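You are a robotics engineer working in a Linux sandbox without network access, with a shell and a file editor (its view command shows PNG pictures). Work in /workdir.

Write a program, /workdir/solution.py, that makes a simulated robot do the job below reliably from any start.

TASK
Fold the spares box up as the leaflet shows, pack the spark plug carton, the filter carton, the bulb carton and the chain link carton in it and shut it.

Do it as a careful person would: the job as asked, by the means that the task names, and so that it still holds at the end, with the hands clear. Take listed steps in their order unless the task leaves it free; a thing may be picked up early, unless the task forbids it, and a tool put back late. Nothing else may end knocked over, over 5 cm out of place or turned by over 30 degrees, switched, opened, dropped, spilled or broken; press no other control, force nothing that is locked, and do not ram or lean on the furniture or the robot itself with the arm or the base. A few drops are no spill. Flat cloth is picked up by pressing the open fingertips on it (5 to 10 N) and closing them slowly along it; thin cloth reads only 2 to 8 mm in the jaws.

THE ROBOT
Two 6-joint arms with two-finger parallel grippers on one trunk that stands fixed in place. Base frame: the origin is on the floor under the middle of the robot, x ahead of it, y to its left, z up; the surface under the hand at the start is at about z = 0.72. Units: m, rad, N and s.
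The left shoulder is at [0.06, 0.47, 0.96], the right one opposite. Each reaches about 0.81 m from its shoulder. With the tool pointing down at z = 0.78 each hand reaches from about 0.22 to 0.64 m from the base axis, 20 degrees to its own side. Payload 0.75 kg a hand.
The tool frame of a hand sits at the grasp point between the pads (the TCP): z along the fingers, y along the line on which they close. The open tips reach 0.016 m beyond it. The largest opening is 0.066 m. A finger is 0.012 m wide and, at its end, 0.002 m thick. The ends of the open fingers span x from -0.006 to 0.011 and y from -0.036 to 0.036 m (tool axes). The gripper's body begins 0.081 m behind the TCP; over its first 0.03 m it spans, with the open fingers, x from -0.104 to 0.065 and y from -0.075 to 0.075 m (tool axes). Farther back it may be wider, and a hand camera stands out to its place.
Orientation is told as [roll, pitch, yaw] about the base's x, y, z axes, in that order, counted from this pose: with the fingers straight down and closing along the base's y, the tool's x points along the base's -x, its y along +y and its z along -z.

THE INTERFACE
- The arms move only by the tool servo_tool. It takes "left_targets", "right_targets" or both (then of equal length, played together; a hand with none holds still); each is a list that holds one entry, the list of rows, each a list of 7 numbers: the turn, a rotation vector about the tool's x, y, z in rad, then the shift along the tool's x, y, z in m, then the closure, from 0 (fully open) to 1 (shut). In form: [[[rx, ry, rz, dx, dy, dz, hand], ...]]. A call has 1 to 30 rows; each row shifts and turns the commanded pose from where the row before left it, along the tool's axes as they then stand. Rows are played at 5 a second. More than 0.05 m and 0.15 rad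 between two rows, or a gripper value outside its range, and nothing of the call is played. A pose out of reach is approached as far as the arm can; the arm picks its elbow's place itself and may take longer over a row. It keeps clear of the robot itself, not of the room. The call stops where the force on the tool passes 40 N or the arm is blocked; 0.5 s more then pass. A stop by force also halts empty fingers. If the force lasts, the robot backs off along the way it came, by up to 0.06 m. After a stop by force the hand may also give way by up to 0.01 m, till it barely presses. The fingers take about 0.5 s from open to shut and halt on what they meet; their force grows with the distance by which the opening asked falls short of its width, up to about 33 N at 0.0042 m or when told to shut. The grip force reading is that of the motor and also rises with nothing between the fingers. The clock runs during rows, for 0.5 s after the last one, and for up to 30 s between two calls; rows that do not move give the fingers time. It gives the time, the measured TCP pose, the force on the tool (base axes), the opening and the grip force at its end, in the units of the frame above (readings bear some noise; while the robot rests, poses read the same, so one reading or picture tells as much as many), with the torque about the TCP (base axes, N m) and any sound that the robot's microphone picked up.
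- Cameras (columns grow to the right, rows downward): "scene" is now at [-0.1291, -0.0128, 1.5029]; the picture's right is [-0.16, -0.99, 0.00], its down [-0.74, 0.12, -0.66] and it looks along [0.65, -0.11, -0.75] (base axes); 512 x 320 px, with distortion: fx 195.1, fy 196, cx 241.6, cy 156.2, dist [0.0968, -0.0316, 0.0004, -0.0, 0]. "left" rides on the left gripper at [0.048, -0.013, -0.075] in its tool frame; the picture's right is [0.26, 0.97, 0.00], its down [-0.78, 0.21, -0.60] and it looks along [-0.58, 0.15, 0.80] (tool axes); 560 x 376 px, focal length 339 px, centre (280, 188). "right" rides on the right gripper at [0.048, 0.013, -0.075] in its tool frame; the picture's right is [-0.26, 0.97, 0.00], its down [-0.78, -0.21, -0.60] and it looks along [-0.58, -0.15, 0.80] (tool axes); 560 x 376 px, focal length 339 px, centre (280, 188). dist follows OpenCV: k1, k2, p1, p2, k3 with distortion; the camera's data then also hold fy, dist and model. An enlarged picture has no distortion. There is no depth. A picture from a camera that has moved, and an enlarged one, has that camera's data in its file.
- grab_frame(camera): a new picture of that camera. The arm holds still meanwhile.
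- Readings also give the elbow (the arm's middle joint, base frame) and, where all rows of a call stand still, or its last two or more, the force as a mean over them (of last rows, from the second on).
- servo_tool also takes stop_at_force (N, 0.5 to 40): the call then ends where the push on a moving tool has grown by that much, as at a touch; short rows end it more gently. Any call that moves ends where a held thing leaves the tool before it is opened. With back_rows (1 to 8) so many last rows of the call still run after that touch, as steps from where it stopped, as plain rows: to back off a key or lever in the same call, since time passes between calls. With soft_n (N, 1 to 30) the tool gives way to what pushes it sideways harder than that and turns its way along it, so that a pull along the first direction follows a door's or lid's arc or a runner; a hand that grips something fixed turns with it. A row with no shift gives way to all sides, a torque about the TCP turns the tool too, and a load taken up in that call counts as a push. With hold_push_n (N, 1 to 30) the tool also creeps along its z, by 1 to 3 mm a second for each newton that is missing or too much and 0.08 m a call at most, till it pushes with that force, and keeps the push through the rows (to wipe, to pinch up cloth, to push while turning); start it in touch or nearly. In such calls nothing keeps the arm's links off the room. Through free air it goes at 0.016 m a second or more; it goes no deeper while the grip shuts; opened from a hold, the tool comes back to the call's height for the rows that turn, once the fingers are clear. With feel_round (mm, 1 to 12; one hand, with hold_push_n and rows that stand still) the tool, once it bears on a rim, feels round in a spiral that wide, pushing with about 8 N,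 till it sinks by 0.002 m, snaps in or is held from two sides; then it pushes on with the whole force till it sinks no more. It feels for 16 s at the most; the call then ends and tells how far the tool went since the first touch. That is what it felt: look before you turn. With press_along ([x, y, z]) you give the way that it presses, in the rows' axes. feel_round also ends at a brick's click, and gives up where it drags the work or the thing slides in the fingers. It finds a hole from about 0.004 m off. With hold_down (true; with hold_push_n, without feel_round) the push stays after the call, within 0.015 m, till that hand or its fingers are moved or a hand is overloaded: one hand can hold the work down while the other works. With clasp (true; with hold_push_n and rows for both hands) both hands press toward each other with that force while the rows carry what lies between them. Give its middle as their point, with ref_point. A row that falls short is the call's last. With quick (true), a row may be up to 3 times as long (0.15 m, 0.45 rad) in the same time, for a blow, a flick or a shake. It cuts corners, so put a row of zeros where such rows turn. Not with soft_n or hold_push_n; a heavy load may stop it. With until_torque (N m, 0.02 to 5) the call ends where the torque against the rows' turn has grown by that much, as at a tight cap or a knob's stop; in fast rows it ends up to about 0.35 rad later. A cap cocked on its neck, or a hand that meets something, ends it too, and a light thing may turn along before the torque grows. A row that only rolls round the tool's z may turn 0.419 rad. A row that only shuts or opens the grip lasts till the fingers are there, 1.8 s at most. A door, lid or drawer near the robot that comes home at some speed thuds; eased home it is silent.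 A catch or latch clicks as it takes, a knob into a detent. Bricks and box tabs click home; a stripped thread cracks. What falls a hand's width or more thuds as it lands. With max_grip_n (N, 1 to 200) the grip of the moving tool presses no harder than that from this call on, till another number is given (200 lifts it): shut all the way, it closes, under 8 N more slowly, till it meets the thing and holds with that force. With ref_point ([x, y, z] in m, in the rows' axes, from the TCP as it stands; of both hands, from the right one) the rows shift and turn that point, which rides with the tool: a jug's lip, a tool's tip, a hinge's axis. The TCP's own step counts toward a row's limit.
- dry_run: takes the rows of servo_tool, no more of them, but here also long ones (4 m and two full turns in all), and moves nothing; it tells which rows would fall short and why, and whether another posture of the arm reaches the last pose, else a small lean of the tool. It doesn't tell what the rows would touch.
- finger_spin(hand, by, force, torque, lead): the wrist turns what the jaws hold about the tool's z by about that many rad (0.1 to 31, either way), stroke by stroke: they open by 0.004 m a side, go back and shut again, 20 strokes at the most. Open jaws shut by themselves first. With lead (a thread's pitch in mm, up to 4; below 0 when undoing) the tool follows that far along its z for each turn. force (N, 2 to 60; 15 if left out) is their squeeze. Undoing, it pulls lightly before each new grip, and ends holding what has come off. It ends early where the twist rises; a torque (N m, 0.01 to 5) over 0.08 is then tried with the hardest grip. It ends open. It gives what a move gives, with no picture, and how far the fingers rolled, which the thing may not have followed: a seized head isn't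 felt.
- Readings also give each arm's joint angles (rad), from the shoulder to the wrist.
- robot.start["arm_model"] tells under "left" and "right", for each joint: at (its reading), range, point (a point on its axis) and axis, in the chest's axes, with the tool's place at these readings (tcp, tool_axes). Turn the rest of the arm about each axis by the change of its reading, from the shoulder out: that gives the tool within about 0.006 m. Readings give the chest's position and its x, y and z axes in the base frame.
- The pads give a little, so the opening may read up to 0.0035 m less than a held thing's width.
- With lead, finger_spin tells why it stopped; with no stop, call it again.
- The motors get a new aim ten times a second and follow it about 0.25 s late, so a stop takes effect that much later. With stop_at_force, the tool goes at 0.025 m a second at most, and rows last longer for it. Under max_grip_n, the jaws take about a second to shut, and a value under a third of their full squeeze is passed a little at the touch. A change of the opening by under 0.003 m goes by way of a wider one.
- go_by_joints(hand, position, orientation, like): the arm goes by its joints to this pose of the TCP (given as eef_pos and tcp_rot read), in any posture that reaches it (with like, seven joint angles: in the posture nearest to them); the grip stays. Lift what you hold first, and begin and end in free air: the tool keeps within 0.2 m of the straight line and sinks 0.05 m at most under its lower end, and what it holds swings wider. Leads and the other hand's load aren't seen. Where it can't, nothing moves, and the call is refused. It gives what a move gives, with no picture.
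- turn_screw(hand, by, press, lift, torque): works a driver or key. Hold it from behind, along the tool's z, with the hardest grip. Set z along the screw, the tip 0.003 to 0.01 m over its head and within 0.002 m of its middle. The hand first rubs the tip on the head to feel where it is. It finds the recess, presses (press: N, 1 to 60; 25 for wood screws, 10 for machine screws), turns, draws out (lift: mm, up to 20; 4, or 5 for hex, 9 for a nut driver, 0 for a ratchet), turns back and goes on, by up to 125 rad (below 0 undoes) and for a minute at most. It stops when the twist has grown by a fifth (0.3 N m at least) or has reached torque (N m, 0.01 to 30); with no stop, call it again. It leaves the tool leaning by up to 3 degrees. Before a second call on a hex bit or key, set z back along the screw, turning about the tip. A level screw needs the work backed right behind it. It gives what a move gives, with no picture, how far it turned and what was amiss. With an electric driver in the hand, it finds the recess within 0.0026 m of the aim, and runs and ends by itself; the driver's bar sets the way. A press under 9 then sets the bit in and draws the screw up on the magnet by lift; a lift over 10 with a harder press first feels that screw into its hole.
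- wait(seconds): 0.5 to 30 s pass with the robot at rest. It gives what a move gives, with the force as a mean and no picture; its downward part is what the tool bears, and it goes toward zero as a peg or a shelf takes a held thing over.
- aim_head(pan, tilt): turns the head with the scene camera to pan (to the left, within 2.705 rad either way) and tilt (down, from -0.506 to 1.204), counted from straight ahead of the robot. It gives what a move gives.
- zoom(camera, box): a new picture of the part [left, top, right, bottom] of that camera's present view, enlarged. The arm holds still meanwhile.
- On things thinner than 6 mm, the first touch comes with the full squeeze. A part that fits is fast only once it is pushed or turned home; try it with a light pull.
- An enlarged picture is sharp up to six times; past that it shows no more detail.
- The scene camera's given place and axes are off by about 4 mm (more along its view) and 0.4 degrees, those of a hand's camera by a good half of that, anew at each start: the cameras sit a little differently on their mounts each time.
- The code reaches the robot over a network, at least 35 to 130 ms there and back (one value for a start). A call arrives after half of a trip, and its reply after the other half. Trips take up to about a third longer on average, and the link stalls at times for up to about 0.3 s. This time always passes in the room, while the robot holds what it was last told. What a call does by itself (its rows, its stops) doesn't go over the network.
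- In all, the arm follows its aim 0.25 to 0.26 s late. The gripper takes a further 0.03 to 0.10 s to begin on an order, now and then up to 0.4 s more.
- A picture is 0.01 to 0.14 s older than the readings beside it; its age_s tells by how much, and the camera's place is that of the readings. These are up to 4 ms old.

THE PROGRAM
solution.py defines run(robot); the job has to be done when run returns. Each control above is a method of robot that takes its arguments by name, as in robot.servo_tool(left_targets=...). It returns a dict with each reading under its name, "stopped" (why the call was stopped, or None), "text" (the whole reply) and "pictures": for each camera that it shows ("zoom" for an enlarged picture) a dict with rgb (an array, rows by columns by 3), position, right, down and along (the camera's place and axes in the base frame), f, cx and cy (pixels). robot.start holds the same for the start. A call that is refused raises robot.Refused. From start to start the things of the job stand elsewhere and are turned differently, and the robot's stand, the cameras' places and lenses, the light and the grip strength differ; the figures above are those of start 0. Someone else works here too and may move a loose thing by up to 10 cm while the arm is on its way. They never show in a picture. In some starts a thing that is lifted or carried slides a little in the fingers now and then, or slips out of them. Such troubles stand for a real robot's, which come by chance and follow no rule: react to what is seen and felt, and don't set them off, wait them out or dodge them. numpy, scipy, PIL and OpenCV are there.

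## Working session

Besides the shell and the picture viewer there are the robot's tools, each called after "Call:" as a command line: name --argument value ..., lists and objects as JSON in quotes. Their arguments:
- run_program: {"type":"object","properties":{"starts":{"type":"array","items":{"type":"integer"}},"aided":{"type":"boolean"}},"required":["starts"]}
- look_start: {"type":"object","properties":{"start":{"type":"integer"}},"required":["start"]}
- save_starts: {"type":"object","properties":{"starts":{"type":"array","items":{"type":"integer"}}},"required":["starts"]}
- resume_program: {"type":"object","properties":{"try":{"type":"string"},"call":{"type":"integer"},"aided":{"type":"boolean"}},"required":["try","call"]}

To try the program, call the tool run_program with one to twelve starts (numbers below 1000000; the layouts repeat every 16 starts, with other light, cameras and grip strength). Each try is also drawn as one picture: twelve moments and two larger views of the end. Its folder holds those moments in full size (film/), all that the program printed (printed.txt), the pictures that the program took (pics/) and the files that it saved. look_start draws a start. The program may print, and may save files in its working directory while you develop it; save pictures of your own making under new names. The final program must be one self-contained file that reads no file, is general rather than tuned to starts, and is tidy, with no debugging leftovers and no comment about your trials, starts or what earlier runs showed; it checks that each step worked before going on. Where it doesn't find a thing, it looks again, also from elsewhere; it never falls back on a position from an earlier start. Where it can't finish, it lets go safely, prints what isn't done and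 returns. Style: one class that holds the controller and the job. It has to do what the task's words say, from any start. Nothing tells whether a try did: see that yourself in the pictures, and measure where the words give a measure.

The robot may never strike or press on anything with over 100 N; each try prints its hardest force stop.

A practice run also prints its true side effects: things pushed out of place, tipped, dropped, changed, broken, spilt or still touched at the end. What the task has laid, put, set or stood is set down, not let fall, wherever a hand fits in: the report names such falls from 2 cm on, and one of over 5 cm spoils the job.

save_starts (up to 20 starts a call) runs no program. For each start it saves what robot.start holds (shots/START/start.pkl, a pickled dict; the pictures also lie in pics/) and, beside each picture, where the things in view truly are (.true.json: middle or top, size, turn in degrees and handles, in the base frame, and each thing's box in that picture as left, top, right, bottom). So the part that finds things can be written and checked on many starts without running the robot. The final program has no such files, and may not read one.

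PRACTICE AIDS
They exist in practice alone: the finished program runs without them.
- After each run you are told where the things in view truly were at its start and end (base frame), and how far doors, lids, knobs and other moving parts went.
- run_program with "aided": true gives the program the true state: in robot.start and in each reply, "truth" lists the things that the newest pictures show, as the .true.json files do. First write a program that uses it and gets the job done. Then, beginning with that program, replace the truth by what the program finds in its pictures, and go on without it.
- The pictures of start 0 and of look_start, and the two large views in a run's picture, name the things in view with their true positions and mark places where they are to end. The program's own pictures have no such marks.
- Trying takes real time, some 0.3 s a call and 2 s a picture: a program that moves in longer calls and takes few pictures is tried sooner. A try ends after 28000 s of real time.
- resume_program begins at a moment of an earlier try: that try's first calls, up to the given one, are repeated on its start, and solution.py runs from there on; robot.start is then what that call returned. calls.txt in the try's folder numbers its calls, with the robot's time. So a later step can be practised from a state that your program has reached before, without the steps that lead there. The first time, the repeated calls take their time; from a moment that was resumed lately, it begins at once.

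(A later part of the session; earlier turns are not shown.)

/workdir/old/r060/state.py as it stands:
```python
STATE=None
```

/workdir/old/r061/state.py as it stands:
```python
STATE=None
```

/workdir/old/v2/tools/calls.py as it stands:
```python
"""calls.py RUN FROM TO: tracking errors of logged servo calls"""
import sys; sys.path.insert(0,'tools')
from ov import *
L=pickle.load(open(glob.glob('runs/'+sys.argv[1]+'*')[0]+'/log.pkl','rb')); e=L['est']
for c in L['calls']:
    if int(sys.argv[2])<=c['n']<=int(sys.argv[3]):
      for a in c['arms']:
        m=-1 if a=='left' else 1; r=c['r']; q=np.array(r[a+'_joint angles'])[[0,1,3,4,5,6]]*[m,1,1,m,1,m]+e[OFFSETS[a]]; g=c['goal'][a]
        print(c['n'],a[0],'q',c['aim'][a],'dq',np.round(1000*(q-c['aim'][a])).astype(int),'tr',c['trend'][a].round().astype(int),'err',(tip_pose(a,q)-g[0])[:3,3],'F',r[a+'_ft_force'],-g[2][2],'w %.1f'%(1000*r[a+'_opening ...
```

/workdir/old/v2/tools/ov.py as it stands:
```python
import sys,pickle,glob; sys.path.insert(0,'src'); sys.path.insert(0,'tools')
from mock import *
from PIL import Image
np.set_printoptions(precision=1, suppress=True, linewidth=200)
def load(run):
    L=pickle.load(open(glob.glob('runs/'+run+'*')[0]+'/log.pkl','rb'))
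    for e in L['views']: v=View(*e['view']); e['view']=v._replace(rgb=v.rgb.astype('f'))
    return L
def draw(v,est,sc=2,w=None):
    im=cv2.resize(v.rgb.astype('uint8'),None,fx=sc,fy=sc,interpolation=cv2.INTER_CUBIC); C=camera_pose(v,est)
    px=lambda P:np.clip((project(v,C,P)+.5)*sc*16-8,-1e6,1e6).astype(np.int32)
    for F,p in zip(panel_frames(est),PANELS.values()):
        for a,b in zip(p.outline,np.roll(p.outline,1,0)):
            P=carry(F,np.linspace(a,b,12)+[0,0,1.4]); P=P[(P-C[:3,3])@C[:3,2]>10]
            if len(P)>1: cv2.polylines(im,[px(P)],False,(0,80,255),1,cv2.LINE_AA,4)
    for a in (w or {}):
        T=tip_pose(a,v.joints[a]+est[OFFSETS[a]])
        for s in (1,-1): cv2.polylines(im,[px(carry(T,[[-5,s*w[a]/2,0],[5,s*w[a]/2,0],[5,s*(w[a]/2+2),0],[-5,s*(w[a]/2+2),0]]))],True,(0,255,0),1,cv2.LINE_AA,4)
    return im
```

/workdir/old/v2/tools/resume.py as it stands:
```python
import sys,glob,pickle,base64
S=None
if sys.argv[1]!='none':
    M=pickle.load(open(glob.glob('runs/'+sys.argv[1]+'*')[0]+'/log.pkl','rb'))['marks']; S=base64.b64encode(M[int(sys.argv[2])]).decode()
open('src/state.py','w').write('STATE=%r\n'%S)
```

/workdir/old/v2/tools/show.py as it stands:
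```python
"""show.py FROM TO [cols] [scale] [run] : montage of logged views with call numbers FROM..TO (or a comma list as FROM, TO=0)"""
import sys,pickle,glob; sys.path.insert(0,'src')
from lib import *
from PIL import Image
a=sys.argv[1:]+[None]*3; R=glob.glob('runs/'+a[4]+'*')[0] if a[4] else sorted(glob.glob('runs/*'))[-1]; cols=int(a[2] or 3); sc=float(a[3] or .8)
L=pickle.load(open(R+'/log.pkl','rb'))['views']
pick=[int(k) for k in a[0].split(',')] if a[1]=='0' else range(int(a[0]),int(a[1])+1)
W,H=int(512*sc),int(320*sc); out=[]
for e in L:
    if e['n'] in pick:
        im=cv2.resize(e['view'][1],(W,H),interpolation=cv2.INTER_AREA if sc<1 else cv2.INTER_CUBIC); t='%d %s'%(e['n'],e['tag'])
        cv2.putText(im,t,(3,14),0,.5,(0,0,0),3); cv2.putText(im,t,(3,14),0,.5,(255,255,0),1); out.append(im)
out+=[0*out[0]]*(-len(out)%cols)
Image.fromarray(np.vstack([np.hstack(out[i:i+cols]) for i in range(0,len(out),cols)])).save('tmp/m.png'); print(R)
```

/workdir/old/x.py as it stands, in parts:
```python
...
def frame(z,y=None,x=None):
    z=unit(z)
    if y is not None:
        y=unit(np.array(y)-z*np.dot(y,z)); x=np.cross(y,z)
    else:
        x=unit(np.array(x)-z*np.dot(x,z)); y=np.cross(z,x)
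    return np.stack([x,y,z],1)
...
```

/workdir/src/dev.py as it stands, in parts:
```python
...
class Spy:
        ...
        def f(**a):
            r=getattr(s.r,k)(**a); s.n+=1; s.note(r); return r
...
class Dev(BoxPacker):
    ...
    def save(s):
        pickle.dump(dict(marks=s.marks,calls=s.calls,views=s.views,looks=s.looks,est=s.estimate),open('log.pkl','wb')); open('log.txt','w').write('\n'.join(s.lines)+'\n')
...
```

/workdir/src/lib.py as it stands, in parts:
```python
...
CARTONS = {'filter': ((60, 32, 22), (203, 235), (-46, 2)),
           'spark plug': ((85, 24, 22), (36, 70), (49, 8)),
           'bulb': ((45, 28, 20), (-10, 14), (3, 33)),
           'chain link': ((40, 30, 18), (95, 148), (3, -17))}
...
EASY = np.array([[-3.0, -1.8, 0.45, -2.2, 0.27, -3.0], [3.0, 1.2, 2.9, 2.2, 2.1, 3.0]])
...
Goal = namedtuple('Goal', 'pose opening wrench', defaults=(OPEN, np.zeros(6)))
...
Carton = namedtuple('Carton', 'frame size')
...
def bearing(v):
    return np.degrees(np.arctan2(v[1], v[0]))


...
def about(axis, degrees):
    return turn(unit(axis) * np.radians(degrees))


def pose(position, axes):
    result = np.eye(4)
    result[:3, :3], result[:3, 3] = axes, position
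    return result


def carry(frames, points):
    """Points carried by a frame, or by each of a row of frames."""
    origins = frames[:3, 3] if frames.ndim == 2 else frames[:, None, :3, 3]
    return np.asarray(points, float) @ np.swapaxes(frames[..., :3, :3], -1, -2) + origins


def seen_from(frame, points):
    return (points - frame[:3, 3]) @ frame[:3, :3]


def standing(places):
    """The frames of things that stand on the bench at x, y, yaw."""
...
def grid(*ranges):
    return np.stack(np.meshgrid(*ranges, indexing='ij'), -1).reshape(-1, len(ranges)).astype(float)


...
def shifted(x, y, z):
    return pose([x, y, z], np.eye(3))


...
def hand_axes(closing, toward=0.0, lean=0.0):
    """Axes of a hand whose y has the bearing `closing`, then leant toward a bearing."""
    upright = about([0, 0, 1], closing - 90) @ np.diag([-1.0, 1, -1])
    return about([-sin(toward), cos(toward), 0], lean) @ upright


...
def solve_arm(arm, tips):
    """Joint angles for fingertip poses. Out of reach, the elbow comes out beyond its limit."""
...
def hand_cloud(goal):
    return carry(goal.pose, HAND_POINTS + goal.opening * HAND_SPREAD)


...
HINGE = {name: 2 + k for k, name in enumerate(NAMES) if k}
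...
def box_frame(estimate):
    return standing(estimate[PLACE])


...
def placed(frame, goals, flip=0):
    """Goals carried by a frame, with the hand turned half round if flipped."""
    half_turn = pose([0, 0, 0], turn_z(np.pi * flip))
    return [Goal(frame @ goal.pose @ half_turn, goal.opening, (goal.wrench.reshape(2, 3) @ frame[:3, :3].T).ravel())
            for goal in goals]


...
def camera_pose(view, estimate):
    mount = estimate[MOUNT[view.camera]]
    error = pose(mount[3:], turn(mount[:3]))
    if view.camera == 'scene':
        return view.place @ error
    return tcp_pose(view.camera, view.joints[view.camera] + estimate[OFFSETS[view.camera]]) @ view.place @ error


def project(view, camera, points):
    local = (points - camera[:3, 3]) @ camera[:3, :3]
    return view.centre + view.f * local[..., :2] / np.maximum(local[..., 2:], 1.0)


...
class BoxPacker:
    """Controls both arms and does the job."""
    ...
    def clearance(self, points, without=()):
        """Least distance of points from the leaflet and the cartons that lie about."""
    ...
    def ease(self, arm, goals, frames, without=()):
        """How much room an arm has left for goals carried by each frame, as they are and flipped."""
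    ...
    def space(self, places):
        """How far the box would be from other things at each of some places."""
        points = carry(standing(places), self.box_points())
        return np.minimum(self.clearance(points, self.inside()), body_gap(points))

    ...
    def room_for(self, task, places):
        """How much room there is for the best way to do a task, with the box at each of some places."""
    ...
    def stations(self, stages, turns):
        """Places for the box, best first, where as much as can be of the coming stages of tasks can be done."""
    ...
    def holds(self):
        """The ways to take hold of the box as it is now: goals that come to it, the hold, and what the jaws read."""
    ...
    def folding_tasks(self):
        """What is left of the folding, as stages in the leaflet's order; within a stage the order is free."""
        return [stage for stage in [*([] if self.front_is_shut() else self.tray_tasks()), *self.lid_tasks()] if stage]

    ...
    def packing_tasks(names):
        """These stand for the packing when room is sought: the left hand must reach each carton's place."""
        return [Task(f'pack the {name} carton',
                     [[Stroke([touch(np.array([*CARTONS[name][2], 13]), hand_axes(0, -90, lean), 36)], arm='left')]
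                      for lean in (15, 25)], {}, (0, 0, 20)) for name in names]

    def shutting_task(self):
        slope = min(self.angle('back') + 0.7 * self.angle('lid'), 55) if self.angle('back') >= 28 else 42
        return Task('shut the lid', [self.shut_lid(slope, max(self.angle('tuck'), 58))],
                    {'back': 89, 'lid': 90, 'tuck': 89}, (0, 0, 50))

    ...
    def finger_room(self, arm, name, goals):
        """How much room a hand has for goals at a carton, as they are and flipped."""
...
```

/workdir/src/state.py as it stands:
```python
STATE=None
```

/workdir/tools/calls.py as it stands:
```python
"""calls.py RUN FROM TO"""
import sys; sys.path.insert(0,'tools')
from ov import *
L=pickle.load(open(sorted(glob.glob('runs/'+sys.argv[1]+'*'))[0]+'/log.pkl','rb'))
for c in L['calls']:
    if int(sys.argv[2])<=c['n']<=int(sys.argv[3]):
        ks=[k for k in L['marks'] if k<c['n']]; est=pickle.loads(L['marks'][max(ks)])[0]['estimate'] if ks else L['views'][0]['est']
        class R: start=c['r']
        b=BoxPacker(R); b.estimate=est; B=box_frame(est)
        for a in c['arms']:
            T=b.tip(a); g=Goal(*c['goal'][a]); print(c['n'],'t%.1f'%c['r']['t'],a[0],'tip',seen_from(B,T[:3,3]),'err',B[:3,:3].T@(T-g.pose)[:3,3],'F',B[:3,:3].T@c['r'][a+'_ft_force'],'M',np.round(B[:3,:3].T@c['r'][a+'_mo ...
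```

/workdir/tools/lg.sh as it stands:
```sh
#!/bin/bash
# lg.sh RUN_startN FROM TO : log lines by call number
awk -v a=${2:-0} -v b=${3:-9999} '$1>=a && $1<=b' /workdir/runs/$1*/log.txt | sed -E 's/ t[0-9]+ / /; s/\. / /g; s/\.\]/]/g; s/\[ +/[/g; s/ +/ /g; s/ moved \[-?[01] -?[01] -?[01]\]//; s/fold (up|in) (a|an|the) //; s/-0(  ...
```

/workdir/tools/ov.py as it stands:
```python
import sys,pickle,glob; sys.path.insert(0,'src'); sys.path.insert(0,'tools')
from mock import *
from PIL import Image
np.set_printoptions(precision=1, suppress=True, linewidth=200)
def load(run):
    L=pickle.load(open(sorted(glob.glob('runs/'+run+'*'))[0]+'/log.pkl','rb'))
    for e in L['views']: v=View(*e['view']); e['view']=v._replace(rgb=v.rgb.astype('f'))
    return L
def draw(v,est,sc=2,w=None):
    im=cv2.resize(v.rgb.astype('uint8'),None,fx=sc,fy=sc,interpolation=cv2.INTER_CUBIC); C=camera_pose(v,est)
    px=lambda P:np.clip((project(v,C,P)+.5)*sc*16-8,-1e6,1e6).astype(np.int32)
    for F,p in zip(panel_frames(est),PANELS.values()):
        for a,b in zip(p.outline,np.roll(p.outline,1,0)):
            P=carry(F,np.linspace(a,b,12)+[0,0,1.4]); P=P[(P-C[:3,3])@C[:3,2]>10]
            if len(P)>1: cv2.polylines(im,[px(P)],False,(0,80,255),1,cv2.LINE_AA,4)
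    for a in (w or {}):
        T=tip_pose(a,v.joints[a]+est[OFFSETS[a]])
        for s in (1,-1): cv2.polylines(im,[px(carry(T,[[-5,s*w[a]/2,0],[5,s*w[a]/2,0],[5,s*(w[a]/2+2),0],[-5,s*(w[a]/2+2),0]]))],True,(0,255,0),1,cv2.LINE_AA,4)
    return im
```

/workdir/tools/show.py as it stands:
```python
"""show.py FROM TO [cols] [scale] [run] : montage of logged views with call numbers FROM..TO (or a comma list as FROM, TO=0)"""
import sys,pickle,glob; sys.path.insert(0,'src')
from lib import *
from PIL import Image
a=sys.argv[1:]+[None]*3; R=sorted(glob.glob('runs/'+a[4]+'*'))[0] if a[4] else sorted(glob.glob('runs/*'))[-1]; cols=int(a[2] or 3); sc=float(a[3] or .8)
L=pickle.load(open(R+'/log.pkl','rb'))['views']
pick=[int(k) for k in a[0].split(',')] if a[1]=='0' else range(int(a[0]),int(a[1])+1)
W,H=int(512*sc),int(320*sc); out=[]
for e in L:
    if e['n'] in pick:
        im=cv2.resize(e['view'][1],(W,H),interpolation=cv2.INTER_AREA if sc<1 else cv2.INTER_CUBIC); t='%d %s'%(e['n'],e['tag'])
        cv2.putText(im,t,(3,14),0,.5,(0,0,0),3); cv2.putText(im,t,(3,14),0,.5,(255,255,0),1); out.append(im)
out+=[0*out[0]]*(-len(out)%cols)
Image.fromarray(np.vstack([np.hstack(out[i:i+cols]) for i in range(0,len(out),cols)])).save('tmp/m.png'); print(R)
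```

View /workdir/tmp/m.png

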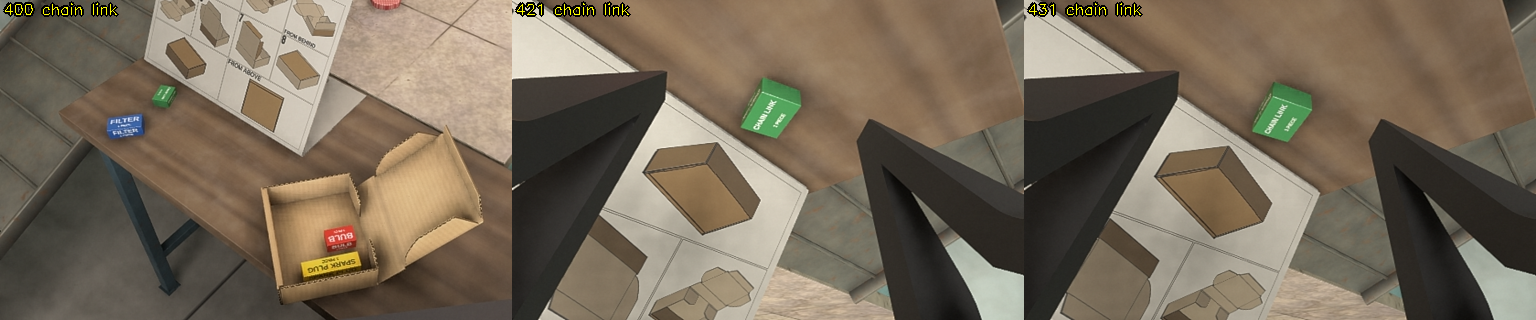

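```bash
cd /workdir && cat tools/rooms.py | head -30; cat > tmp/c46.py <<'E'
import sys; sys.path.insert(0,'tools')
from ov import *
def state(run,n):
    L=pickle.load(open(sorted(glob.glob('runs/'+run+'*'))[0]+'/log.pkl','rb')); k=max(k for k in L['marks'] if k<=n)
    d,tr,_,_,rep=pickle.loads(L['marks'][k]); x=BoxPacker.__new__(BoxPacker); d['goal']={k:Goal(*g) for k,g in d['goal'].items()}; d['cartons']={k:Carton(*g) for k,g in d['cartons'].items()}; vars(x).update(d); x.reply=rep; return x,tr
if __name__=='__main__':
  x,tr=state('061_start46',426); c=x.cartons['chain link']; print(c.frame[:3,3],bearing(c.frame[:,0]),seen_from(x.leaflet,c.frame[:3,3]),seen_from(x.bench,c.frame[:3,3]),bearing(x.leaflet[:,0]))
  for cw in (0,1):
    for pitch in (-45,-32,-15,0,15,32,45):
        row=[]
        for roll in (-33,-22,-11,0,11,22,33):
            T=c.frame@pose([0,0,0],about([0,0,1],90*cw))@pose([0,0,8],about([1,0,0],roll)@hand_axes(90,0,pitch)); w=c.size[1-cw]
            G=[Goal(shifted(0,0,72)@T,w+10),Goal(T,w+10)]; r=x.finger_room('left','chain link',G); f=r.argmax(); G=placed(np.eye(4),G,f)
            q=solve_arm('left',np.array([g.pose for g in G])); j=100*np.minimum(q-EASY[0],EASY[1]-q).min(0)
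            row.append('%4.0f(j%d %3.0f l%3.0f)'%(r.max(),j.argmin(),j.min(),x.clearance(np.vstack([hand_cloud(g) for g in G]),CARTONS)))
        print(cw,'%3d'%pitch,*row)
E
cp tmp/c46.py tools/st.py; python3 tmp/c46.py
```

```text
import sys; sys.path.insert(0,'tools')
from ov import *
LEAF=[(779,88,44),(695,30,49),(697,5,45),(676,53,45),(795,125,49),(746,-18,45),(613,90,42),(700,8,45),(700,3,45),(735,47,44.5),(707,80,45),(778,90,45),(676,-18,45),(710,85,45),(742,38,44),(787,85,45)]
BEN={1:(428,-120),4:(537,-14),6:(350,-42)}
def furnish(b,m,n):
    n%=16; t=m.tr['spares box']; b.estimate[:3]=np.r_[1000*np.array(t['centre'][:2]),t['yaw']]
    b.leaflet=standing(LEAF[n]); b.bench=standing([*BEN.get(n,np.array(LEAF[n][:2])-[267,129]),45]); b.table_from=-200; b.packed=[]
    b.cartons={k:Carton(standing(np.r_[1000*np.array(m.tr[k+' carton']['centre'][:2]),m.tr[k+' carton']['yaw']]),np.array(CARTONS[k][0],float)) for k in CARTONS}
def room(n):
    m=Mock(n); b=BoxPacker(m); furnish(b,m,n); return b
[713.5 216.6 720. ] -19.320468750000007 [109.9 142.8   0. ] [387.2  44.9   0. ] 45.35085227272727
0 -45   -9(j1   2 l 42)    1(j1   6 l 39)   -1(j4  -1 l 37)   -4(j4  -4 l 36)    4(j4   4 l 34)    1(j1   4 l 33)   -0(j1  -0 l 32)
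0 -32  -12(j1 -12 l 41)   -5(j1  -5 l 38)   -4(j1  -4 l 36)   -3(j1  -3 l 35)   -4(j1  -4 l 33)   -9(j1  -9 l 32)  -20(j1 -20 l 31)
0 -15  -26(j1 -26 l 39)  -25(j2 -25 l 36)  -25(j2 -25 l 27)  -25(j2 -25 l 15)  -25(j2 -25 l  2)  -25(j2 -25 l-12)  -26(j1 -26 l-26)
0   0  -25(j2 -25 l  3)  -25(j2 -25 l -4)  -25(j2 -25 l-12)  -25(j2 -25 l-22)  -25(j2 -25 l-33)  -25(j2 -25 l-44)  -25(j2 -25 l-56)
0  15  -25(j2 -25 l-20)  -25(j2 -25 l-34)  -25(j2 -25 l-48)  -25(j2 -25 l-55)  -25(j2 -25 l-63)  -25(j2 -25 l-60)  -25(j2 -25 l-63)
0  32  -27(j1 -27 l-21)  -25(j2 -25 l-47)  -25(j2 -25 l-54)  -25(j2 -25 l-61)  -25(j2 -25 l-65)  -25(j2 -25 l-71)  -27(j1 -27 l-59)
0  45  -29(j1 -29 l-45)  -28(j1 -28 l-49)  -27(j1 -27 l-53)  -27(j1 -27 l-57)  -27(j1 -27 l-62)  -28(j1 -28 l-66)  -29(j1 -29 l-71)
1 -45  -33(j1 -33 l  4)  -31(j1 -31 l -2)  -29(j1 -29 l-17)  -28(j1 -28 l-32)  -28(j1 -28 l-48)  -29(j1 -29 l-61)  -30(j1 -30 l-73)
1 -32  -30(j1 -30 l 24)  -27(j1 -27 l 14)  -25(j2 -25 l -4)  -25(j2 -25 l-20)  -25(j2 -25 l-37)  -25(j2 -25 l-54)  -27(j1 -27 l-69)
1 -15   -8(j1  -8 l 29)  -25(j2 -25 l 26)  -25(j2 -25 l 13)  -25(j2 -25 l -6)  -25(j2 -25 l-23)  -25(j2 -25 l-42)  -25(j2 -25 l-60)
1   0   -1(j1  -1 l 30)  -25(j2 -25 l 26)  -25(j2 -25 l 23)  -25(j2 -25 l  6)  -25(j2 -25 l-13)  -25(j2 -25 l-30)  -25(j2 -25 l-49)
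1  15   -5(j1  -5 l 31)  -25(j2 -25 l 27)  -25(j2 -25 l 24)  -25(j2 -25 l 16)  -25(j2 -25 l -3)  -25(j2 -25 l-20)  -25(j2 -25 l-36)
1  32  -30(j1 -30 l 32)  -27(j1 -27 l 28)  -25(j2 -25 l 25)  -25(j2 -25 l 22)  -25(j2 -25 l  6)  -25(j2 -25 l-12)  -27(j1 -27 l-26)
1  45  -34(j1 -34 l 31)  -31(j1 -31 l 28)  -29(j1 -29 l 25)  -28(j1 -28 l 23)  -28(j1 -28 l 11)  -29(j1 -29 l -4)  -30(j1 -30 l-13)
```

```bash
cd /workdir && tools/lg.sh 061_start39 0 200 150; cat > tmp/c39.py <<'E'
import sys; sys.path.insert(0,'tools')
from st import *
x,tr=state('061_start39',999); print(x.estimate[:17]); here=x.estimate[None,:3]
S=x.folding_tasks(); print([ (t.name,x.room_for(t,here).round()) for t in S[0]], x.space(here))
st=x.stations(S+[x.packing_tasks(CARTONS),[x.shutting_task()]],np.zeros(1)); print(len(st),st[:5])
for come,hold,w in x.holds(): print(x.ease('right',come+[hold],standing(here)))
pl=grid(np.arange(290,620,36),np.arange(-400,0,36),[here[0,2]]); r=x.room_for(S[0][0],pl); sp=x.space(pl)
print(np.c_[pl,r,sp][(r>0)][:30])
E
python3 tmp/c39.py
```

```text
5 blank 0.52 [359.5 -177.1 166 ]
39 cal True [0.7 -2.8 -0.2] 0.32 0.45
49 TEST PRY 44 False [34.2]
52 raise a side [34.2] [349 -181 166] moved [-15 5 0] | q724 [1 0 -1] 
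58 TEST PRY 45.5 True [40.7]
63 raise a side [40.7] [340 -179 166] moved [-10 2 1] | q699 [0 0 -1] 
69 TEST PRY 43 True [41.4]
74 raise a side [41.4] [328 -176 164] moved [-12 3 -1] | q682 [1 0 0] 
80 TEST PRY 48 True [41.4]
85 raise a side [41.4] [318 -173 164] moved [-11 3 0] | q684 [1 0 0] 
[ 318.7 -172.8  163.8    0.     0.     0.     0.     0.     0.     0.     0.     0.     0.     1.     0.     0.     0. ]
[('raise a side', array([-1.]))] [19.9]
0 []
[[47.1 32.8]]
[[46.2 46.8]]
[[ 326.  -220.   163.8    4.5   27.5]
 [ 326.  -184.   163.8    4.5   22.5]
 [ 326.  -148.   163.8    4.5   19.7]
 [ 326.  -112.   163.8    4.5    8.8]
 [ 326.   -76.   163.8    4.5   -3.5]
 [ 362.  -256.   163.8    2.3   26.8]
 [ 362.  -220.   163.8    8.1    3.8]
 [ 362.  -184.   163.8   14.2   -3.4]
 [ 362.  -148.   163.8   20.7   -6.2]
 [ 362.  -112.   163.8    8.4  -12.4]
 [ 362.   -76.   163.8    1.1   -7.3]
 [ 362.   -40.   163.8    7.   -12.5]
 [ 398.  -256.   163.8    4.1    0.9]
 [ 398.  -220.   163.8   12.3  -19.7]
 [ 398.  -184.   163.8   18.3  -29.2]
 [ 398.  -148.   163.8    7.7  -32. ]
 [ 434.  -256.   163.8    3.8  -24.9]
 [ 434.  -220.   163.8   17.6  -43.3]
 [ 434.  -184.   163.8    8.2  -55. ]
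 [ 470.  -256.   163.8    5.4  -50.8]
 [ 470.  -220.   163.8   20.2  -67.3]
 [ 470.  -184.   163.8    5.6  -80.9]
 [ 506.  -256.   163.8    9.3  -66.4]
 [ 506.  -220.   163.8    7.8  -90. ]]
```

```bash
cd /workdir && for s in 37 41 44 40 42; do echo == $s; grep -E "peek|shut the lid" runs/061_start$s/log.txt | head -11 | sed -E 's/ t[0-9]+ +/ /; s/peek //; s/ +/ /g' | cut -c1-90; done
```

```text
== 37
453 [ 2.2 -0.2] tuc71
455 [ 2.2 -0.2] tuc71
457 [ 1.3 -1.3] bac90 lid11 be+90 be-90
459 [-0.5 -4.4] bac90 lid53 be+90 be-90
462 [ 2.4 -15.2] bac90 lid51 tuc72 be+90 be-90
464 [ 0.2 -13.4] bac89 lid60 tuc125 be+90 be-90
466 [ 0.1 -12.4] bac90 lid77 tuc126 be+90 be-90
468 [ 1.5 -17.3] bac90 lid83 tuc52 be+90 be-90
470 [ 0.5 -16.4] lid84 tuc51
472 [ 0.5 -16.4] lid64 tuc72
477 shut the lid [65.9, 54.0, 30.2, 35.9, 59.6, 59.6] [367. -96. 179.] moved [ 4. 23. 3.] 
== 41
397 [ 0.3 -0.1] rim84 inn95
399 [ 0.3 -0.1] rim84 inn95
401 [ 0.9 -7.1] rim84 inn95 bac90 lid6 be+90 be-90
403 [-0.1 -8.1] rim84 inn95 bac90 lid52 be+90 be-90
406 [ -0.5 -15.1] rim84 bac90 lid48 tuc68 be+90 be-90
408 [ -1.3 -11. ] rim84 inn95 bac89 lid59 tuc116 be+90 be-90
410 [ -1.3 -11. ] rim84 inn95 bac90 lid78 tuc115 be+90 be-90
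412 [ -0.5 -14.1] rim84 inn95 bac90 lid84 tuc44 be+90 be-90
414 [ -0.5 -14.1] rim84 inn95 lid85 tuc41
416 [ -0.5 -14.1] rim84 inn95 lid65
421 shut the lid [65.5, 53.8, 29.9, 33.5, 59.8, 59.5] [331. -83. 186.] moved [ 3. 17. 3.] 
== 44
476 [1.8 0. ] be-86
478 [1.8 0. ] w-95
480 [ 1. -3.] bac90 lid9 be+90 be-90 w-95
482 [ 0.3 -6.1] bac90 lid55 be+90 be-90
485 [ 0.8 -12.1] bac90 lid52 be+90 be-90 w-95
487 [ -1.4 -10.3] bac88 lid62 tuc120 be+89 be-90 w-95
489 [ -1.4 -10.3] bac90 lid77 tuc124 be+90 be-90
491 [ 1.1 -16.1] bac86 lid78 tuc89 be+89 be-89
493 [ 1.3 -19.1] bac81 lid60 tuc71 be+89 be-89 w-95
495 [ 1.3 -19.1] bac81 lid60 tuc71 be+89 be-89 w-95
497 [ 1.3 -19.1] bac81 lid60 tuc71 be+89 be-89 w-95
== 40
471 [ 1.2 -0.5] 
473 [ 1.2 -0.5] 
475 [ 1.1 -2.5] bac90 lid6 be+90 be-90
477 [-1. -4.4] bac90 lid51 be+90 be-90
480 [ -0.4 -11.4] bac90 lid50 be+90 be-90
482 [-1.1 -5.4] bac89 lid62 tuc111 be+90 be-90
484 [-1.1 -5.4] bac90 lid77 tuc111 be+90 be-90
486 [ 0.4 -15.5] bac88 lid90 tuc90 be+89 be-89
488 [ 0.4 -15.5] lid91 tuc89
490 [ 0.4 -15.5] lid91 tuc89
495 shut the lid [65.7, 53.8, 31.9, 35.7, 59.8, 59.6] [343. -55. 183.] moved [-1. 15. 0.] 
== 42
432 [0.2 0.8] rim77
434 [0.2 0.8] rim77
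436 [ 0.3 -1.2] rim77 bac90 lid6 be+90 be-90
438 [-0.7 -3.2] rim77 bac90 lid50 be+90 be-90
441 [ 0.3 -10.2] rim77 bac90 lid50 tuc72 be+90 be-90
443 [-1.7 -6.2] rim77 bac89 lid62 tuc117 be+90 be-90
445 [-1.7 -6.2] rim77 bac90 lid78 tuc118 be+90 be-90
447 [ 0.3 -15.2] rim77 bac90 lid89 tuc91 be+90 be-90
449 [ 0.3 -15.2] rim77 lid90 tuc90
451 [ 0.3 -15.2] rim77 lid90 tuc89
456 shut the lid [65.7, 54.0, 31.9, 34.7, 59.6, 59.6] [353. -57. 181.] moved [-0. 15. 1.] 
```

```bash
cd /workdir && python3 tools/calls.py 061_start37 456 468; python3 tools/calls.py 061_start41 402 412;  python3 tools/calls.py 061_start40 476 486; python3 tools/calls.py 061_start44 481 491; cat > tmp/z.py <<'E'
import sys; sys.path.insert(0,'tools')
from ov import *
out=[]
for a in sys.argv[1:]:
    r,ns=a.split(':'); L=load(r)
    for e in L['views']:
        if str(e['n']) in ns.split(','):
            v=e['view']; c=project(v,camera_pose(v,e['est']),carry(box_frame(e['est']),[0,-30,60])); M=np.float32([[2,0,260-2*c[0]],[0,2,220-2*c[1]]])
            im=cv2.warpAffine(v.rgb.astype('uint8'),M,(520,440),flags=cv2.INTER_CUBIC); cv2.putText(im,r+' %d'%e['n'],(3,14),0,.5,(255,255,0),1); out.append(im)
out+=[0*out[0]]*(-len(out)%3)
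Image.fromarray(np.vstack([np.hstack(out[i:i+3]) for i in range(0,len(out),3)])).save('tmp/m.png')
E
cp tmp/z.py tools/z.py; python3 tools/z.py 061_start37:464,466,468 061_start41:408,410,412
```

```text
456 t1335.0 r tip [-0.8 84.4 67. ] err [-0.8  1.8  0.9] F [2.8 4.2 5.6] M [-1.4 -0.8  0.6] w 65.9/66 g 0 
458 t1336.5 r tip [-4.9 48.  59.2] err [-4.9  4.7 -0.6] F [ 1.7  5.4 -3.4] M [-0.7 -0.1  0.6] w 65.9/66 g 0 
460 t1342.6 l tip [  1.2 -66.  155.3] err [ 1.2 -0.9  1.5] F [ 7.2 -8.2 -0.4] M [ 0.2 -0.6  1.1] w 26.0/26 g 0 
461 t1347.0 l tip [  3.8 -41.4 131.1] err [ 3.8  0.9 -1.2] F [-8.7 11.1 -0.7] M [-1.3 -0.6  0.7] w 54.0/54 g 0 
463 t1348.8 l tip [ -1.2 -40.2  95.6] err [-1.2 -3.   2.7] F [  7.8 -11.1   2.8] M [-1.  -0.9 -0.8] w 30.2/32 g 1 
465 t1350.5 l tip [ -0.7 -45.9  60.3] err [-0.7 -1.3 -0.1] F [-8.2  6.9 -0.3] M [-0.4 -0.6  0.3] w 35.9/35 g 3 
467 t1352.5 l tip [  3.  -69.4  51.5] err [3.  0.4 6.9] F [ 4.5 -4.1  9.7] M [ 0.4 -1.1  0.7] w 59.6/60 g 1 
402 t1172.8 r tip [-0.1 46.1 60.2] err [-0.1  2.8  0.5] F [ 1.   4.4 -2.5] M [-1.4 -0.1  0.3] w 65.5/66 g 0 
404 t1179.3 l tip [ -1.  -65.8 155.6] err [-1.  -0.5  1. ] F [ 2.2 -4.8  1.2] M [-0.7 -0.9 -0.3] w 25.7/26 g 0 
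405 t1183.7 l tip [  3.  -41.8 133.1] err [ 3.   1.3 -0.8] F [-3.5  9.6 -0.8] M [-1.1 -0.4  0.4] w 53.8/54 g 0 
407 t1185.6 l tip [ -1.1 -37.5  96.3] err [-1.1 -0.3  3.4] F [ 3.1 -7.5  3.2] M [-0.5 -0.7 -1.1] w 29.9/32 g 3 
409 t1187.9 l tip [ -0.6 -46.   59.4] err [-0.6 -1.4 -1. ] F [-1.3  2.7 -1.9] M [ 0.8 -0.3  0.2] w 33.5/35 g 3 
411 t1190.0 l tip [  0.3 -68.9  47.4] err [0.3 0.8 2.8] F [0.9 0.2 5.5] M [ 1.  -1.1  0.8] w 59.8/60 g 1 
476 t1418.5 r tip [-3.3 50.8 57.9] err [-3.3  7.5 -1.8] F [ 2.   4.6 -3.1] M [-1.4  0.2  0.7] w 65.7/66 g 0 
478 t1424.7 l tip [ -0.9 -65.4 153.3] err [-0.9 -0.3 -0.5] F [ 4.6 -7.1  0.7] M [ 0.7 -0.   1. ] w 26.0/26 g 0 
479 t1429.2 l tip [  0.6 -39.7 131.8] err [ 0.6  2.7 -0.5] F [-4.8  8.5 -0.8] M [-1.1 -0.4  0.6] w 53.8/54 g 0 
481 t1431.1 l tip [ -2.5 -38.5  93.5] err [-2.5 -1.3  0.6] F [ 4.6 -9.9  4. ] M [-0.7  0.8 -0.5] w 31.9/32 g 1 
483 t1433.4 l tip [ -3.2 -45.8  61. ] err [-3.2 -1.3  0.6] F [-1.5  1.1  2.2] M [ 0.1 -0.3  0.1] w 35.7/35 g 3 
485 t1435.5 l tip [ -0.4 -69.3  44. ] err [-0.4  0.5 -0.6] F [0.2 1.4 3.7] M [ 0.1 -0.6  0.4] w 59.8/60 g 0 
481 t1355.4 r tip [-5.8 45.4 59.9] err [-5.8  2.1  0.1] F [ 1.1  4.6 -1.4] M [-0.7 -0.4  0.4] w 65.9/66 g 0 
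483 t1361.5 l tip [  1.9 -66.1 154.5] err [ 1.9 -0.8  0.2] F [ 5.8 -7.7 -0.2] M [0.4 0.2 0.8] w 26.2/26 g 0 
484 t1366.0 l tip [  3.5 -40.6 130.2] err [ 3.5  2.1 -2.9] F [-7.6 10.3 -0.9] M [-0.9 -0.6  0.2] w 54.1/54 g 0 
486 t1367.9 l tip [ -2.4 -38.6  94.1] err [-2.4 -1.4  1.2] F [  6.9 -11.    3. ] M [-1.   0.1 -0.5] w 32.0/32 g 1 
488 t1370.3 l tip [ -1.8 -44.9  60.9] err [-1.8 -0.3  0.5] F [-6.   7.2 -2.2] M [ 0.8 -0.7 -0.2] w 34.6/35 g 2 
490 t1372.4 l tip [ -0.1 -58.9  68. ] err [-0.1 10.8 23.4] F [ 4.4 -4.5 19.1] M [ 5.6  1.1 -0.5] w 60.2/60 g 1 
```

View /workdir/tmp/m.png

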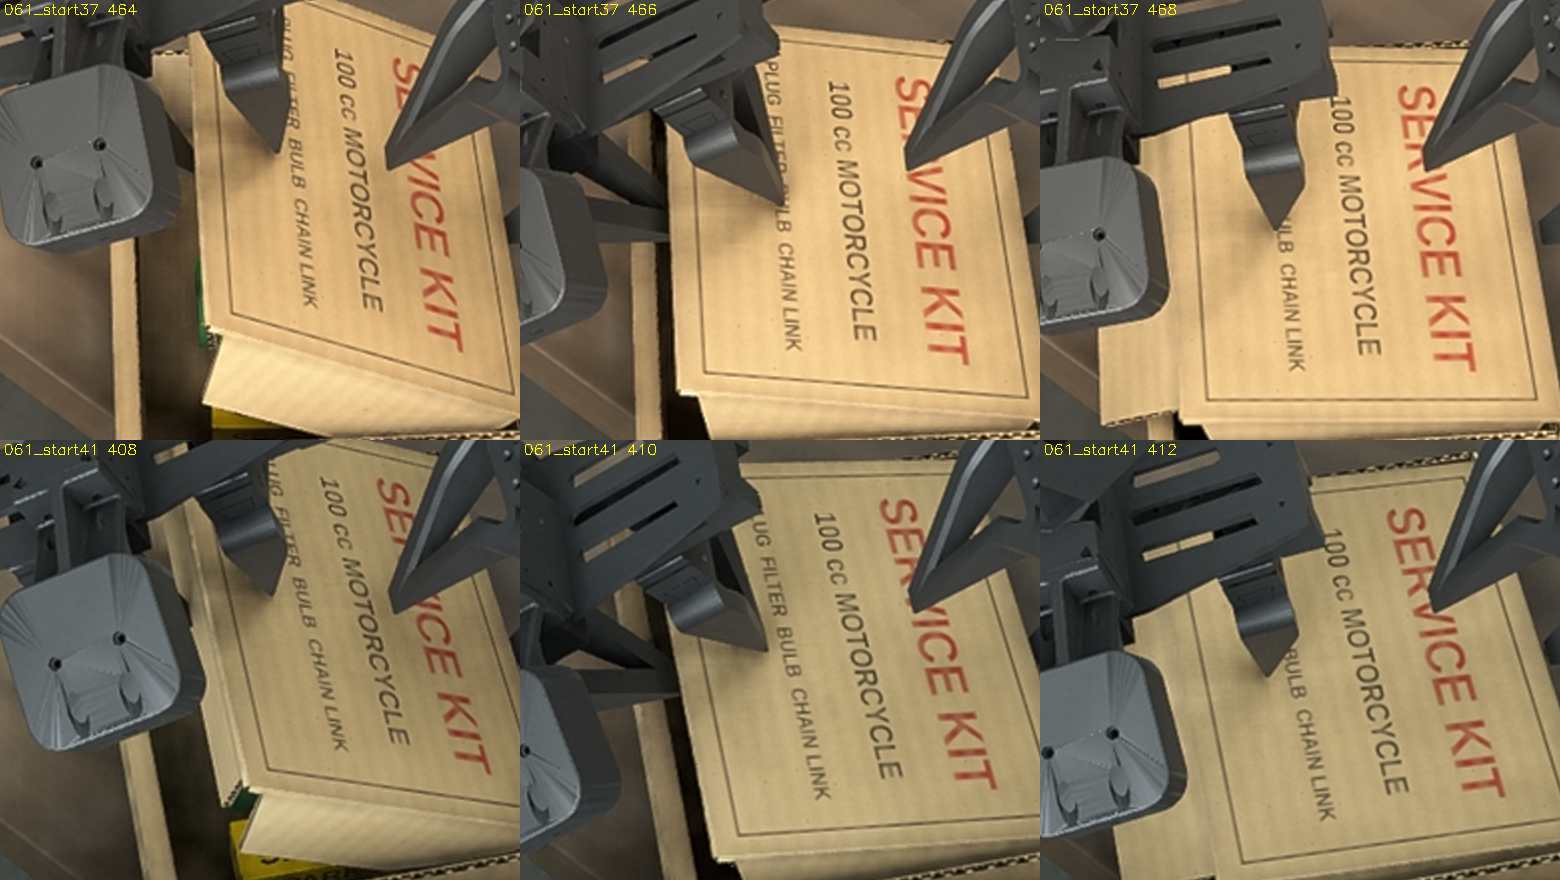

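```bash
cd /workdir && tools/lg.sh 061_start37 200 370 150 | head -30; cat tools/resume.py
```

```text
210 fold the inner wall over [1.9, 9.2] [375 -400 -33] moved [3 12 0] fro90 rim78 inn101 s+89 fe+90 s-89 fe-90 | q709 [0 0 0] 
215 SOUND ['heard: click, click']
219 press the tabs home [] [373 -400 -33] moved [-2 0 0] rim84 inn95 | q650 [0 1 0] 
230 crease the back wall [8.4] [376 -396 -33] moved [3 3 0] rim81 inn100 bac12 | q799 [0 0 0] 
240 move [1.9] [567 -332 111] moved [7 6 0] | q548 [0 -1 0] 
246 FAILED raise a wing [0.0]
249 raise a wing [0.0] [574 -324 105] moved [7 9 -6] | q621 [-2 -1 0] 
258 raise a wing [2.1, 1.9] [573 -321 104] moved [1 4 -1] w-71 | q641 [0 -1 0] 
268 wing [] [575 -322 103] moved [2 0 -1] w-95 | q601 [-2 0 0] 
278 raise a wing [2.1, 1.9] [575 -316 104] moved [2 6 1] w+72 | q574 [-1 -1 0] 
288 wing [] [572 -309 104] moved [-2 8 0] w+91 | q597 [-1 0 1] 
298 move [1.9] [329 -104 221] moved [3 0 -1] | q578 [1 -1 0] 
305 FAILED tuck [0.0]
308 tuck [0.0] [325 -100 222] moved [-5 5 1] | q602 [1 -1 0] 
313 STOP row 9 (right hand): the held thing left the tool;
315 FAILED tuck [3.4, 0.0]
319 tuck [3.4, 0.0] [293 -68 222] moved [-33 33 0] | q521 [2 -1 0] 
328 move [1.9] [323 -97 222] moved [-3 7 0] | q582 [0 -1 0] 
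338 tuck [1.9, 1.9] [321 -95 222] moved [-2 3 0] tuc71 | q640 [2 -1 -1] w+6
348 raise the back wall [8.4] [318 -98 221] moved [-5 -2 0] bac38 | q656 [1 0 0] 
348 folded, clicks 2
352 pack [] [318 -98 221] | q602 [2 0 0] 
357 spark plug err [2.2 -2.5 0 ] -1 [85 24 22] in box [-149.9 35 0 ]
import sys,glob,pickle,base64
S=None
if sys.argv[1]!='none':
    M=pickle.load(open(sorted(glob.glob('runs/'+sys.argv[1]+'*'))[0]+'/log.pkl','rb'))['marks']; S=base64.b64encode(M[int(sys.argv[2])]).decode()
open('src/state.py','w').write('STATE=%r\n'%S)
```

```bash
cd /workdir && python3 tools/calls.py 061_start37 242 255 | cut -c1-120; python3 tools/calls.py 061_start37 300 313 | cut -c1-120;  python3 tools/calls.py 061_start37 330 334 | cut -c1-120; python3 tools/show.py 239,242,301,307,310,330 0 3 1 061_start37; grep -h -E "raise a wing|fold up the tuck" runs/06[01]*/log.txt | grep -c FAILED;  grep -h -E "raise a wing|fold up the tuck" runs/06[01]*/log.txt | grep -vc FAILED
```

```text
243 t724.7 r tip [-99.  195.2  28.8] err [ 1.4 -1.4  2.7] F [-5.2 -5.3 -3.7] M [1.3 0.1 0. ] w 32.1/32 g 0 
244 t726.7 r tip [-93.7 192.8  41.8] err [ 2.7 -0.3  0.3] F [-4.9 -5.  -4.7] M [-0.9  0.9  0.8] w 0.0/0 g 24 
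245 t727.8 r tip [-93.1 192.4  44.4] err [ 3.3 -0.7  0.8] F [-4.4 -3.4 -4.1] M [-0.4  1.4  0.5] w 19.9/20 g 0 
246 t729.6 r tip [-107.   189.5  144.3] err [ 4.7 -0.7  0.2] F [ 0.   0.1 -2.9] M [-0.8  0.9  0.4] w 19.9/20 g 0 
247 t733.5 r tip [-130.7  220.5  280.2] err [ 1.7 -1.9  2.9] F [-4.3 -5.7  1.5] M [-0.1 -0.6 -0.8] w 65.9/66 g 0 
250 t742.0 r tip [-123.5  176.3  123.3] err [ 3.5 -1.9  2.4] F [3.1 5.3 1.6] M [-0.  -0.4  1.3] w 38.2/38 g 0 
252 t744.9 r tip [-97.3 196.3  23.5] err [ 3.  -1.1  1.8] F [-1.4 -1.6  1.6] M [ 1.3  0.1 -0.3] w 32.1/32 g 0 
253 t746.9 r tip [-93.3 193.8  38.9] err [ 3.1 -0.6  1.5] F [-2.8 -3.7 -4.3] M [-1.3 -0.8  1.5] w 2.1/0 g 33 
254 t750.5 r tip [-65.4 197.9  19.7] err [ 7.1 -1.1  2.7] F [ 1.9  5.9 11.8] M [-2.3 -0.2 -0.2] w 1.9/0 g 33 
255 t765.3 r tip [-107.8  179.1  114.7] err [ 4.4 -0.6  2.1] F [ 0.4  0.6 -3.4] M [-1.3 -0.3  0.3] w 29.8/30 g 0 
300 t932.0 r tip [ -4.3 267.4 149.7] err [-4.3 -1.5  3.2] F [ 5.9 -3.2  1.9] M [ 0.4 -0.2  1.3] w 37.8/38 g 0 
302 t935.1 r tip [ -4.  264.3  46. ] err [-4.  -1.3  4. ] F [-3.3  2.6  0.9] M [ 0.2 -1.3 -0.4] w 31.9/32 g 0 
303 t937.1 r tip [ -2.7 257.8  57. ] err [-2.7 -0.8  0.8] F [-7.7  5.9 -2.8] M [-0.1 -0.2  0.9] w 0.0/0 g 25 
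304 t938.3 r tip [ -2.2 256.9  58.7] err [-2.2 -1.6  0.5] F [-8.   4.5 -4.5] M [1.4 0.7 0.6] w 19.9/20 g 0 
305 t940.0 r tip [ -3.5 266.8 162.8] err [-3.5 -3.7  0.6] F [ 0.1  0.6 -3.1] M [-0.3  1.3  0.2] w 19.9/20 g 0 
306 t943.6 r tip [ 70.4 306.8 270.5] err [-2.7 -0.4  1.9] F [-9.4  5.5  2. ] M [-0.5 -0.3 -0.9] w 65.9/66 g 0 
309 t954.1 r tip [ -4.2 268.2 147.2] err [-4.2 -3.3  4.2] F [ 8.3 -5.4  1.2] M [ 0.3 -0.3  0.9] w 37.8/38 g 0 
311 t957.3 r tip [ -2.8 265.6  41.7] err [-2.8 -0.8  3.1] F [-4.7  3.  -1.5] M [ 0.4 -0.8  0.1] w 31.7/32 g 0 
312 t959.2 r tip [ -1.6 260.   54.1] err [-1.6  0.6  1.1] F [-6.6  5.3 -2.8] M [-0.7 -0.   1.2] w 3.4/0 g 33 
313 t961.5 r tip [ -0.7 257.7  16.9] err [-0.7 13.2 -0.3] F [ 6.6 -4.2  2.3] M [-0.2 -0.5 -0.4] w 0.0/0 g 24 stopped in 
330 t1006.9 r tip [ -1.  272.2 140.4] err [-1.  -1.7  0.9] F [ 8.6 -6.1  0.3] M [1.  0.3 0.6] w 37.6/38 g 0 
332 t1010.3 r tip [ -1.8 268.7  38.3] err [-1.8  1.7  3.1] F [-3.1  2.7  0.8] M [ 0.  -1.3 -0.2] w 31.9/32 g 0 
333 t1012.2 r tip [ -0.2 261.2  49.8] err [-0.2  0.9  0.1] F [-8.7  6.9 -2.5] M [-2.   0.3  1.7] w 1.9/0 g 33 
334 t1015.9 r tip [ -3.9 237.3  21.1] err [-3.9 -6.3  4.4] F [-1.  -1.  10.4] M [-0.4 -1.4 -0.5] w 1.9/0 g 33 
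runs/061_start37
5
47
```

View /workdir/tmp/m.png

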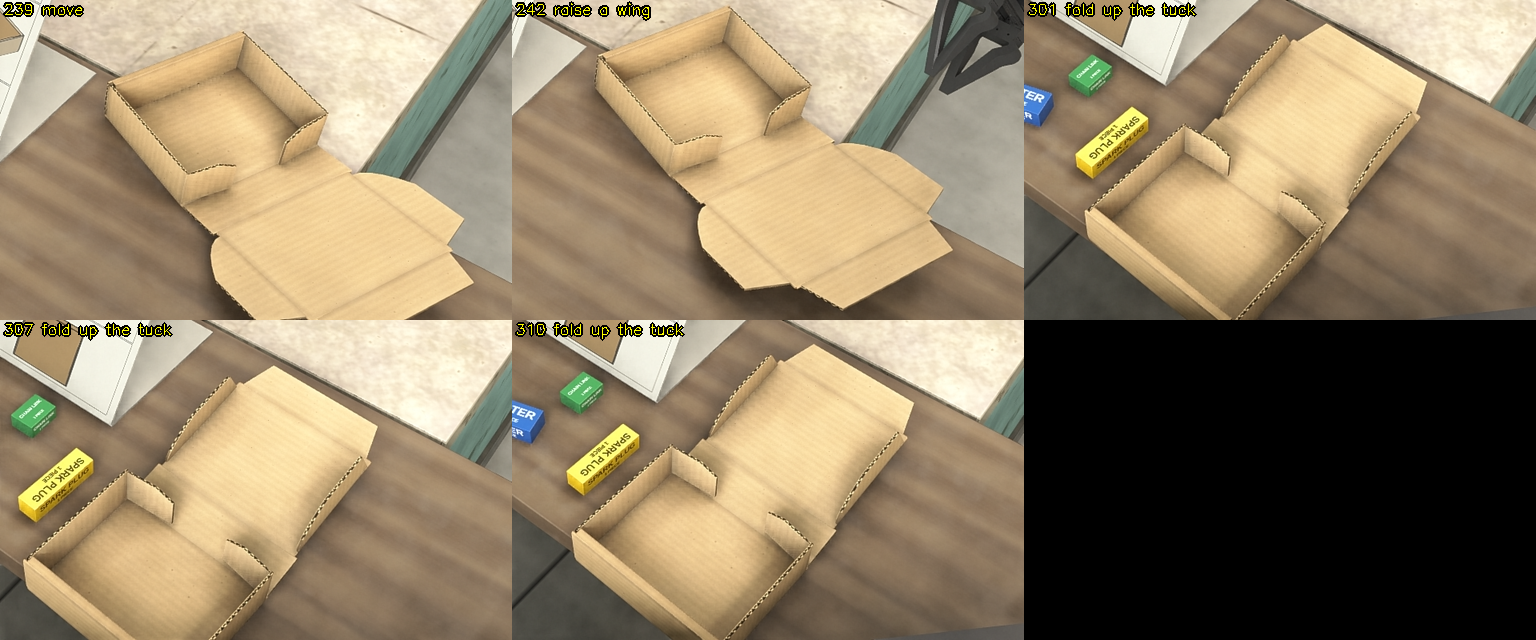

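```bash
cd /workdir && cat > tmp/sl.py <<'E'
import sys; sys.path.insert(0,'tools')
from ov import *
b,l=HINGE['back'],HINGE['lid']; D=[]
for R in sorted(glob.glob('runs/06[01]*')):
    L=pickle.load(open(R+'/log.pkl','rb')); txt=open(R+'/log.txt').read().split('\n'); F=[int(t.split()[0]) for t in txt if 'FAILED' in t]
    for a,n in zip(L['looks'],L['looks'][1:]):
        if n['tag'] in('raise a wing','fold up the tuck'):
            f=any(a['n']<k<n['n'] for k in F); g,t=a['got'],a['true']; D.append([g[b]-t[b]-.7*t[l],g[b]+.7*g[l]-t[b]-.7*t[l],t[b],t[l],f])
            if f: print(R[5:],a['n'],n['tag'],g[[b,l]],t[[b,l]])
D=np.array(D); print(np.nanmean(D,0),np.nanstd(D,0),np.nanmin(D,0),np.nanmax(D,0))
E
python3 tmp/sl.py
```

```text
060_start33 200 raise a wing [12. -2.] [10.7 -0.5]
060_start44 208 raise a wing [14. -2.] [12.1  nan]
061_start37 240 raise a wing [13. -2.] [11.5 -0.5]
061_start37 298 fold up the tuck [13. -2.] [11.2 -0.6]
061_start37 308 fold up the tuck [12. -1.] [11.1 -0.9]
[ 0.5  0.5 10.9 -0.6  0.1] [1.2 0.5 1.6 0.3 0.3] [-3.1 -1.5  8.  -1.2  0. ] [ 2.2  1.3 15.2  0.1  1. ]
```

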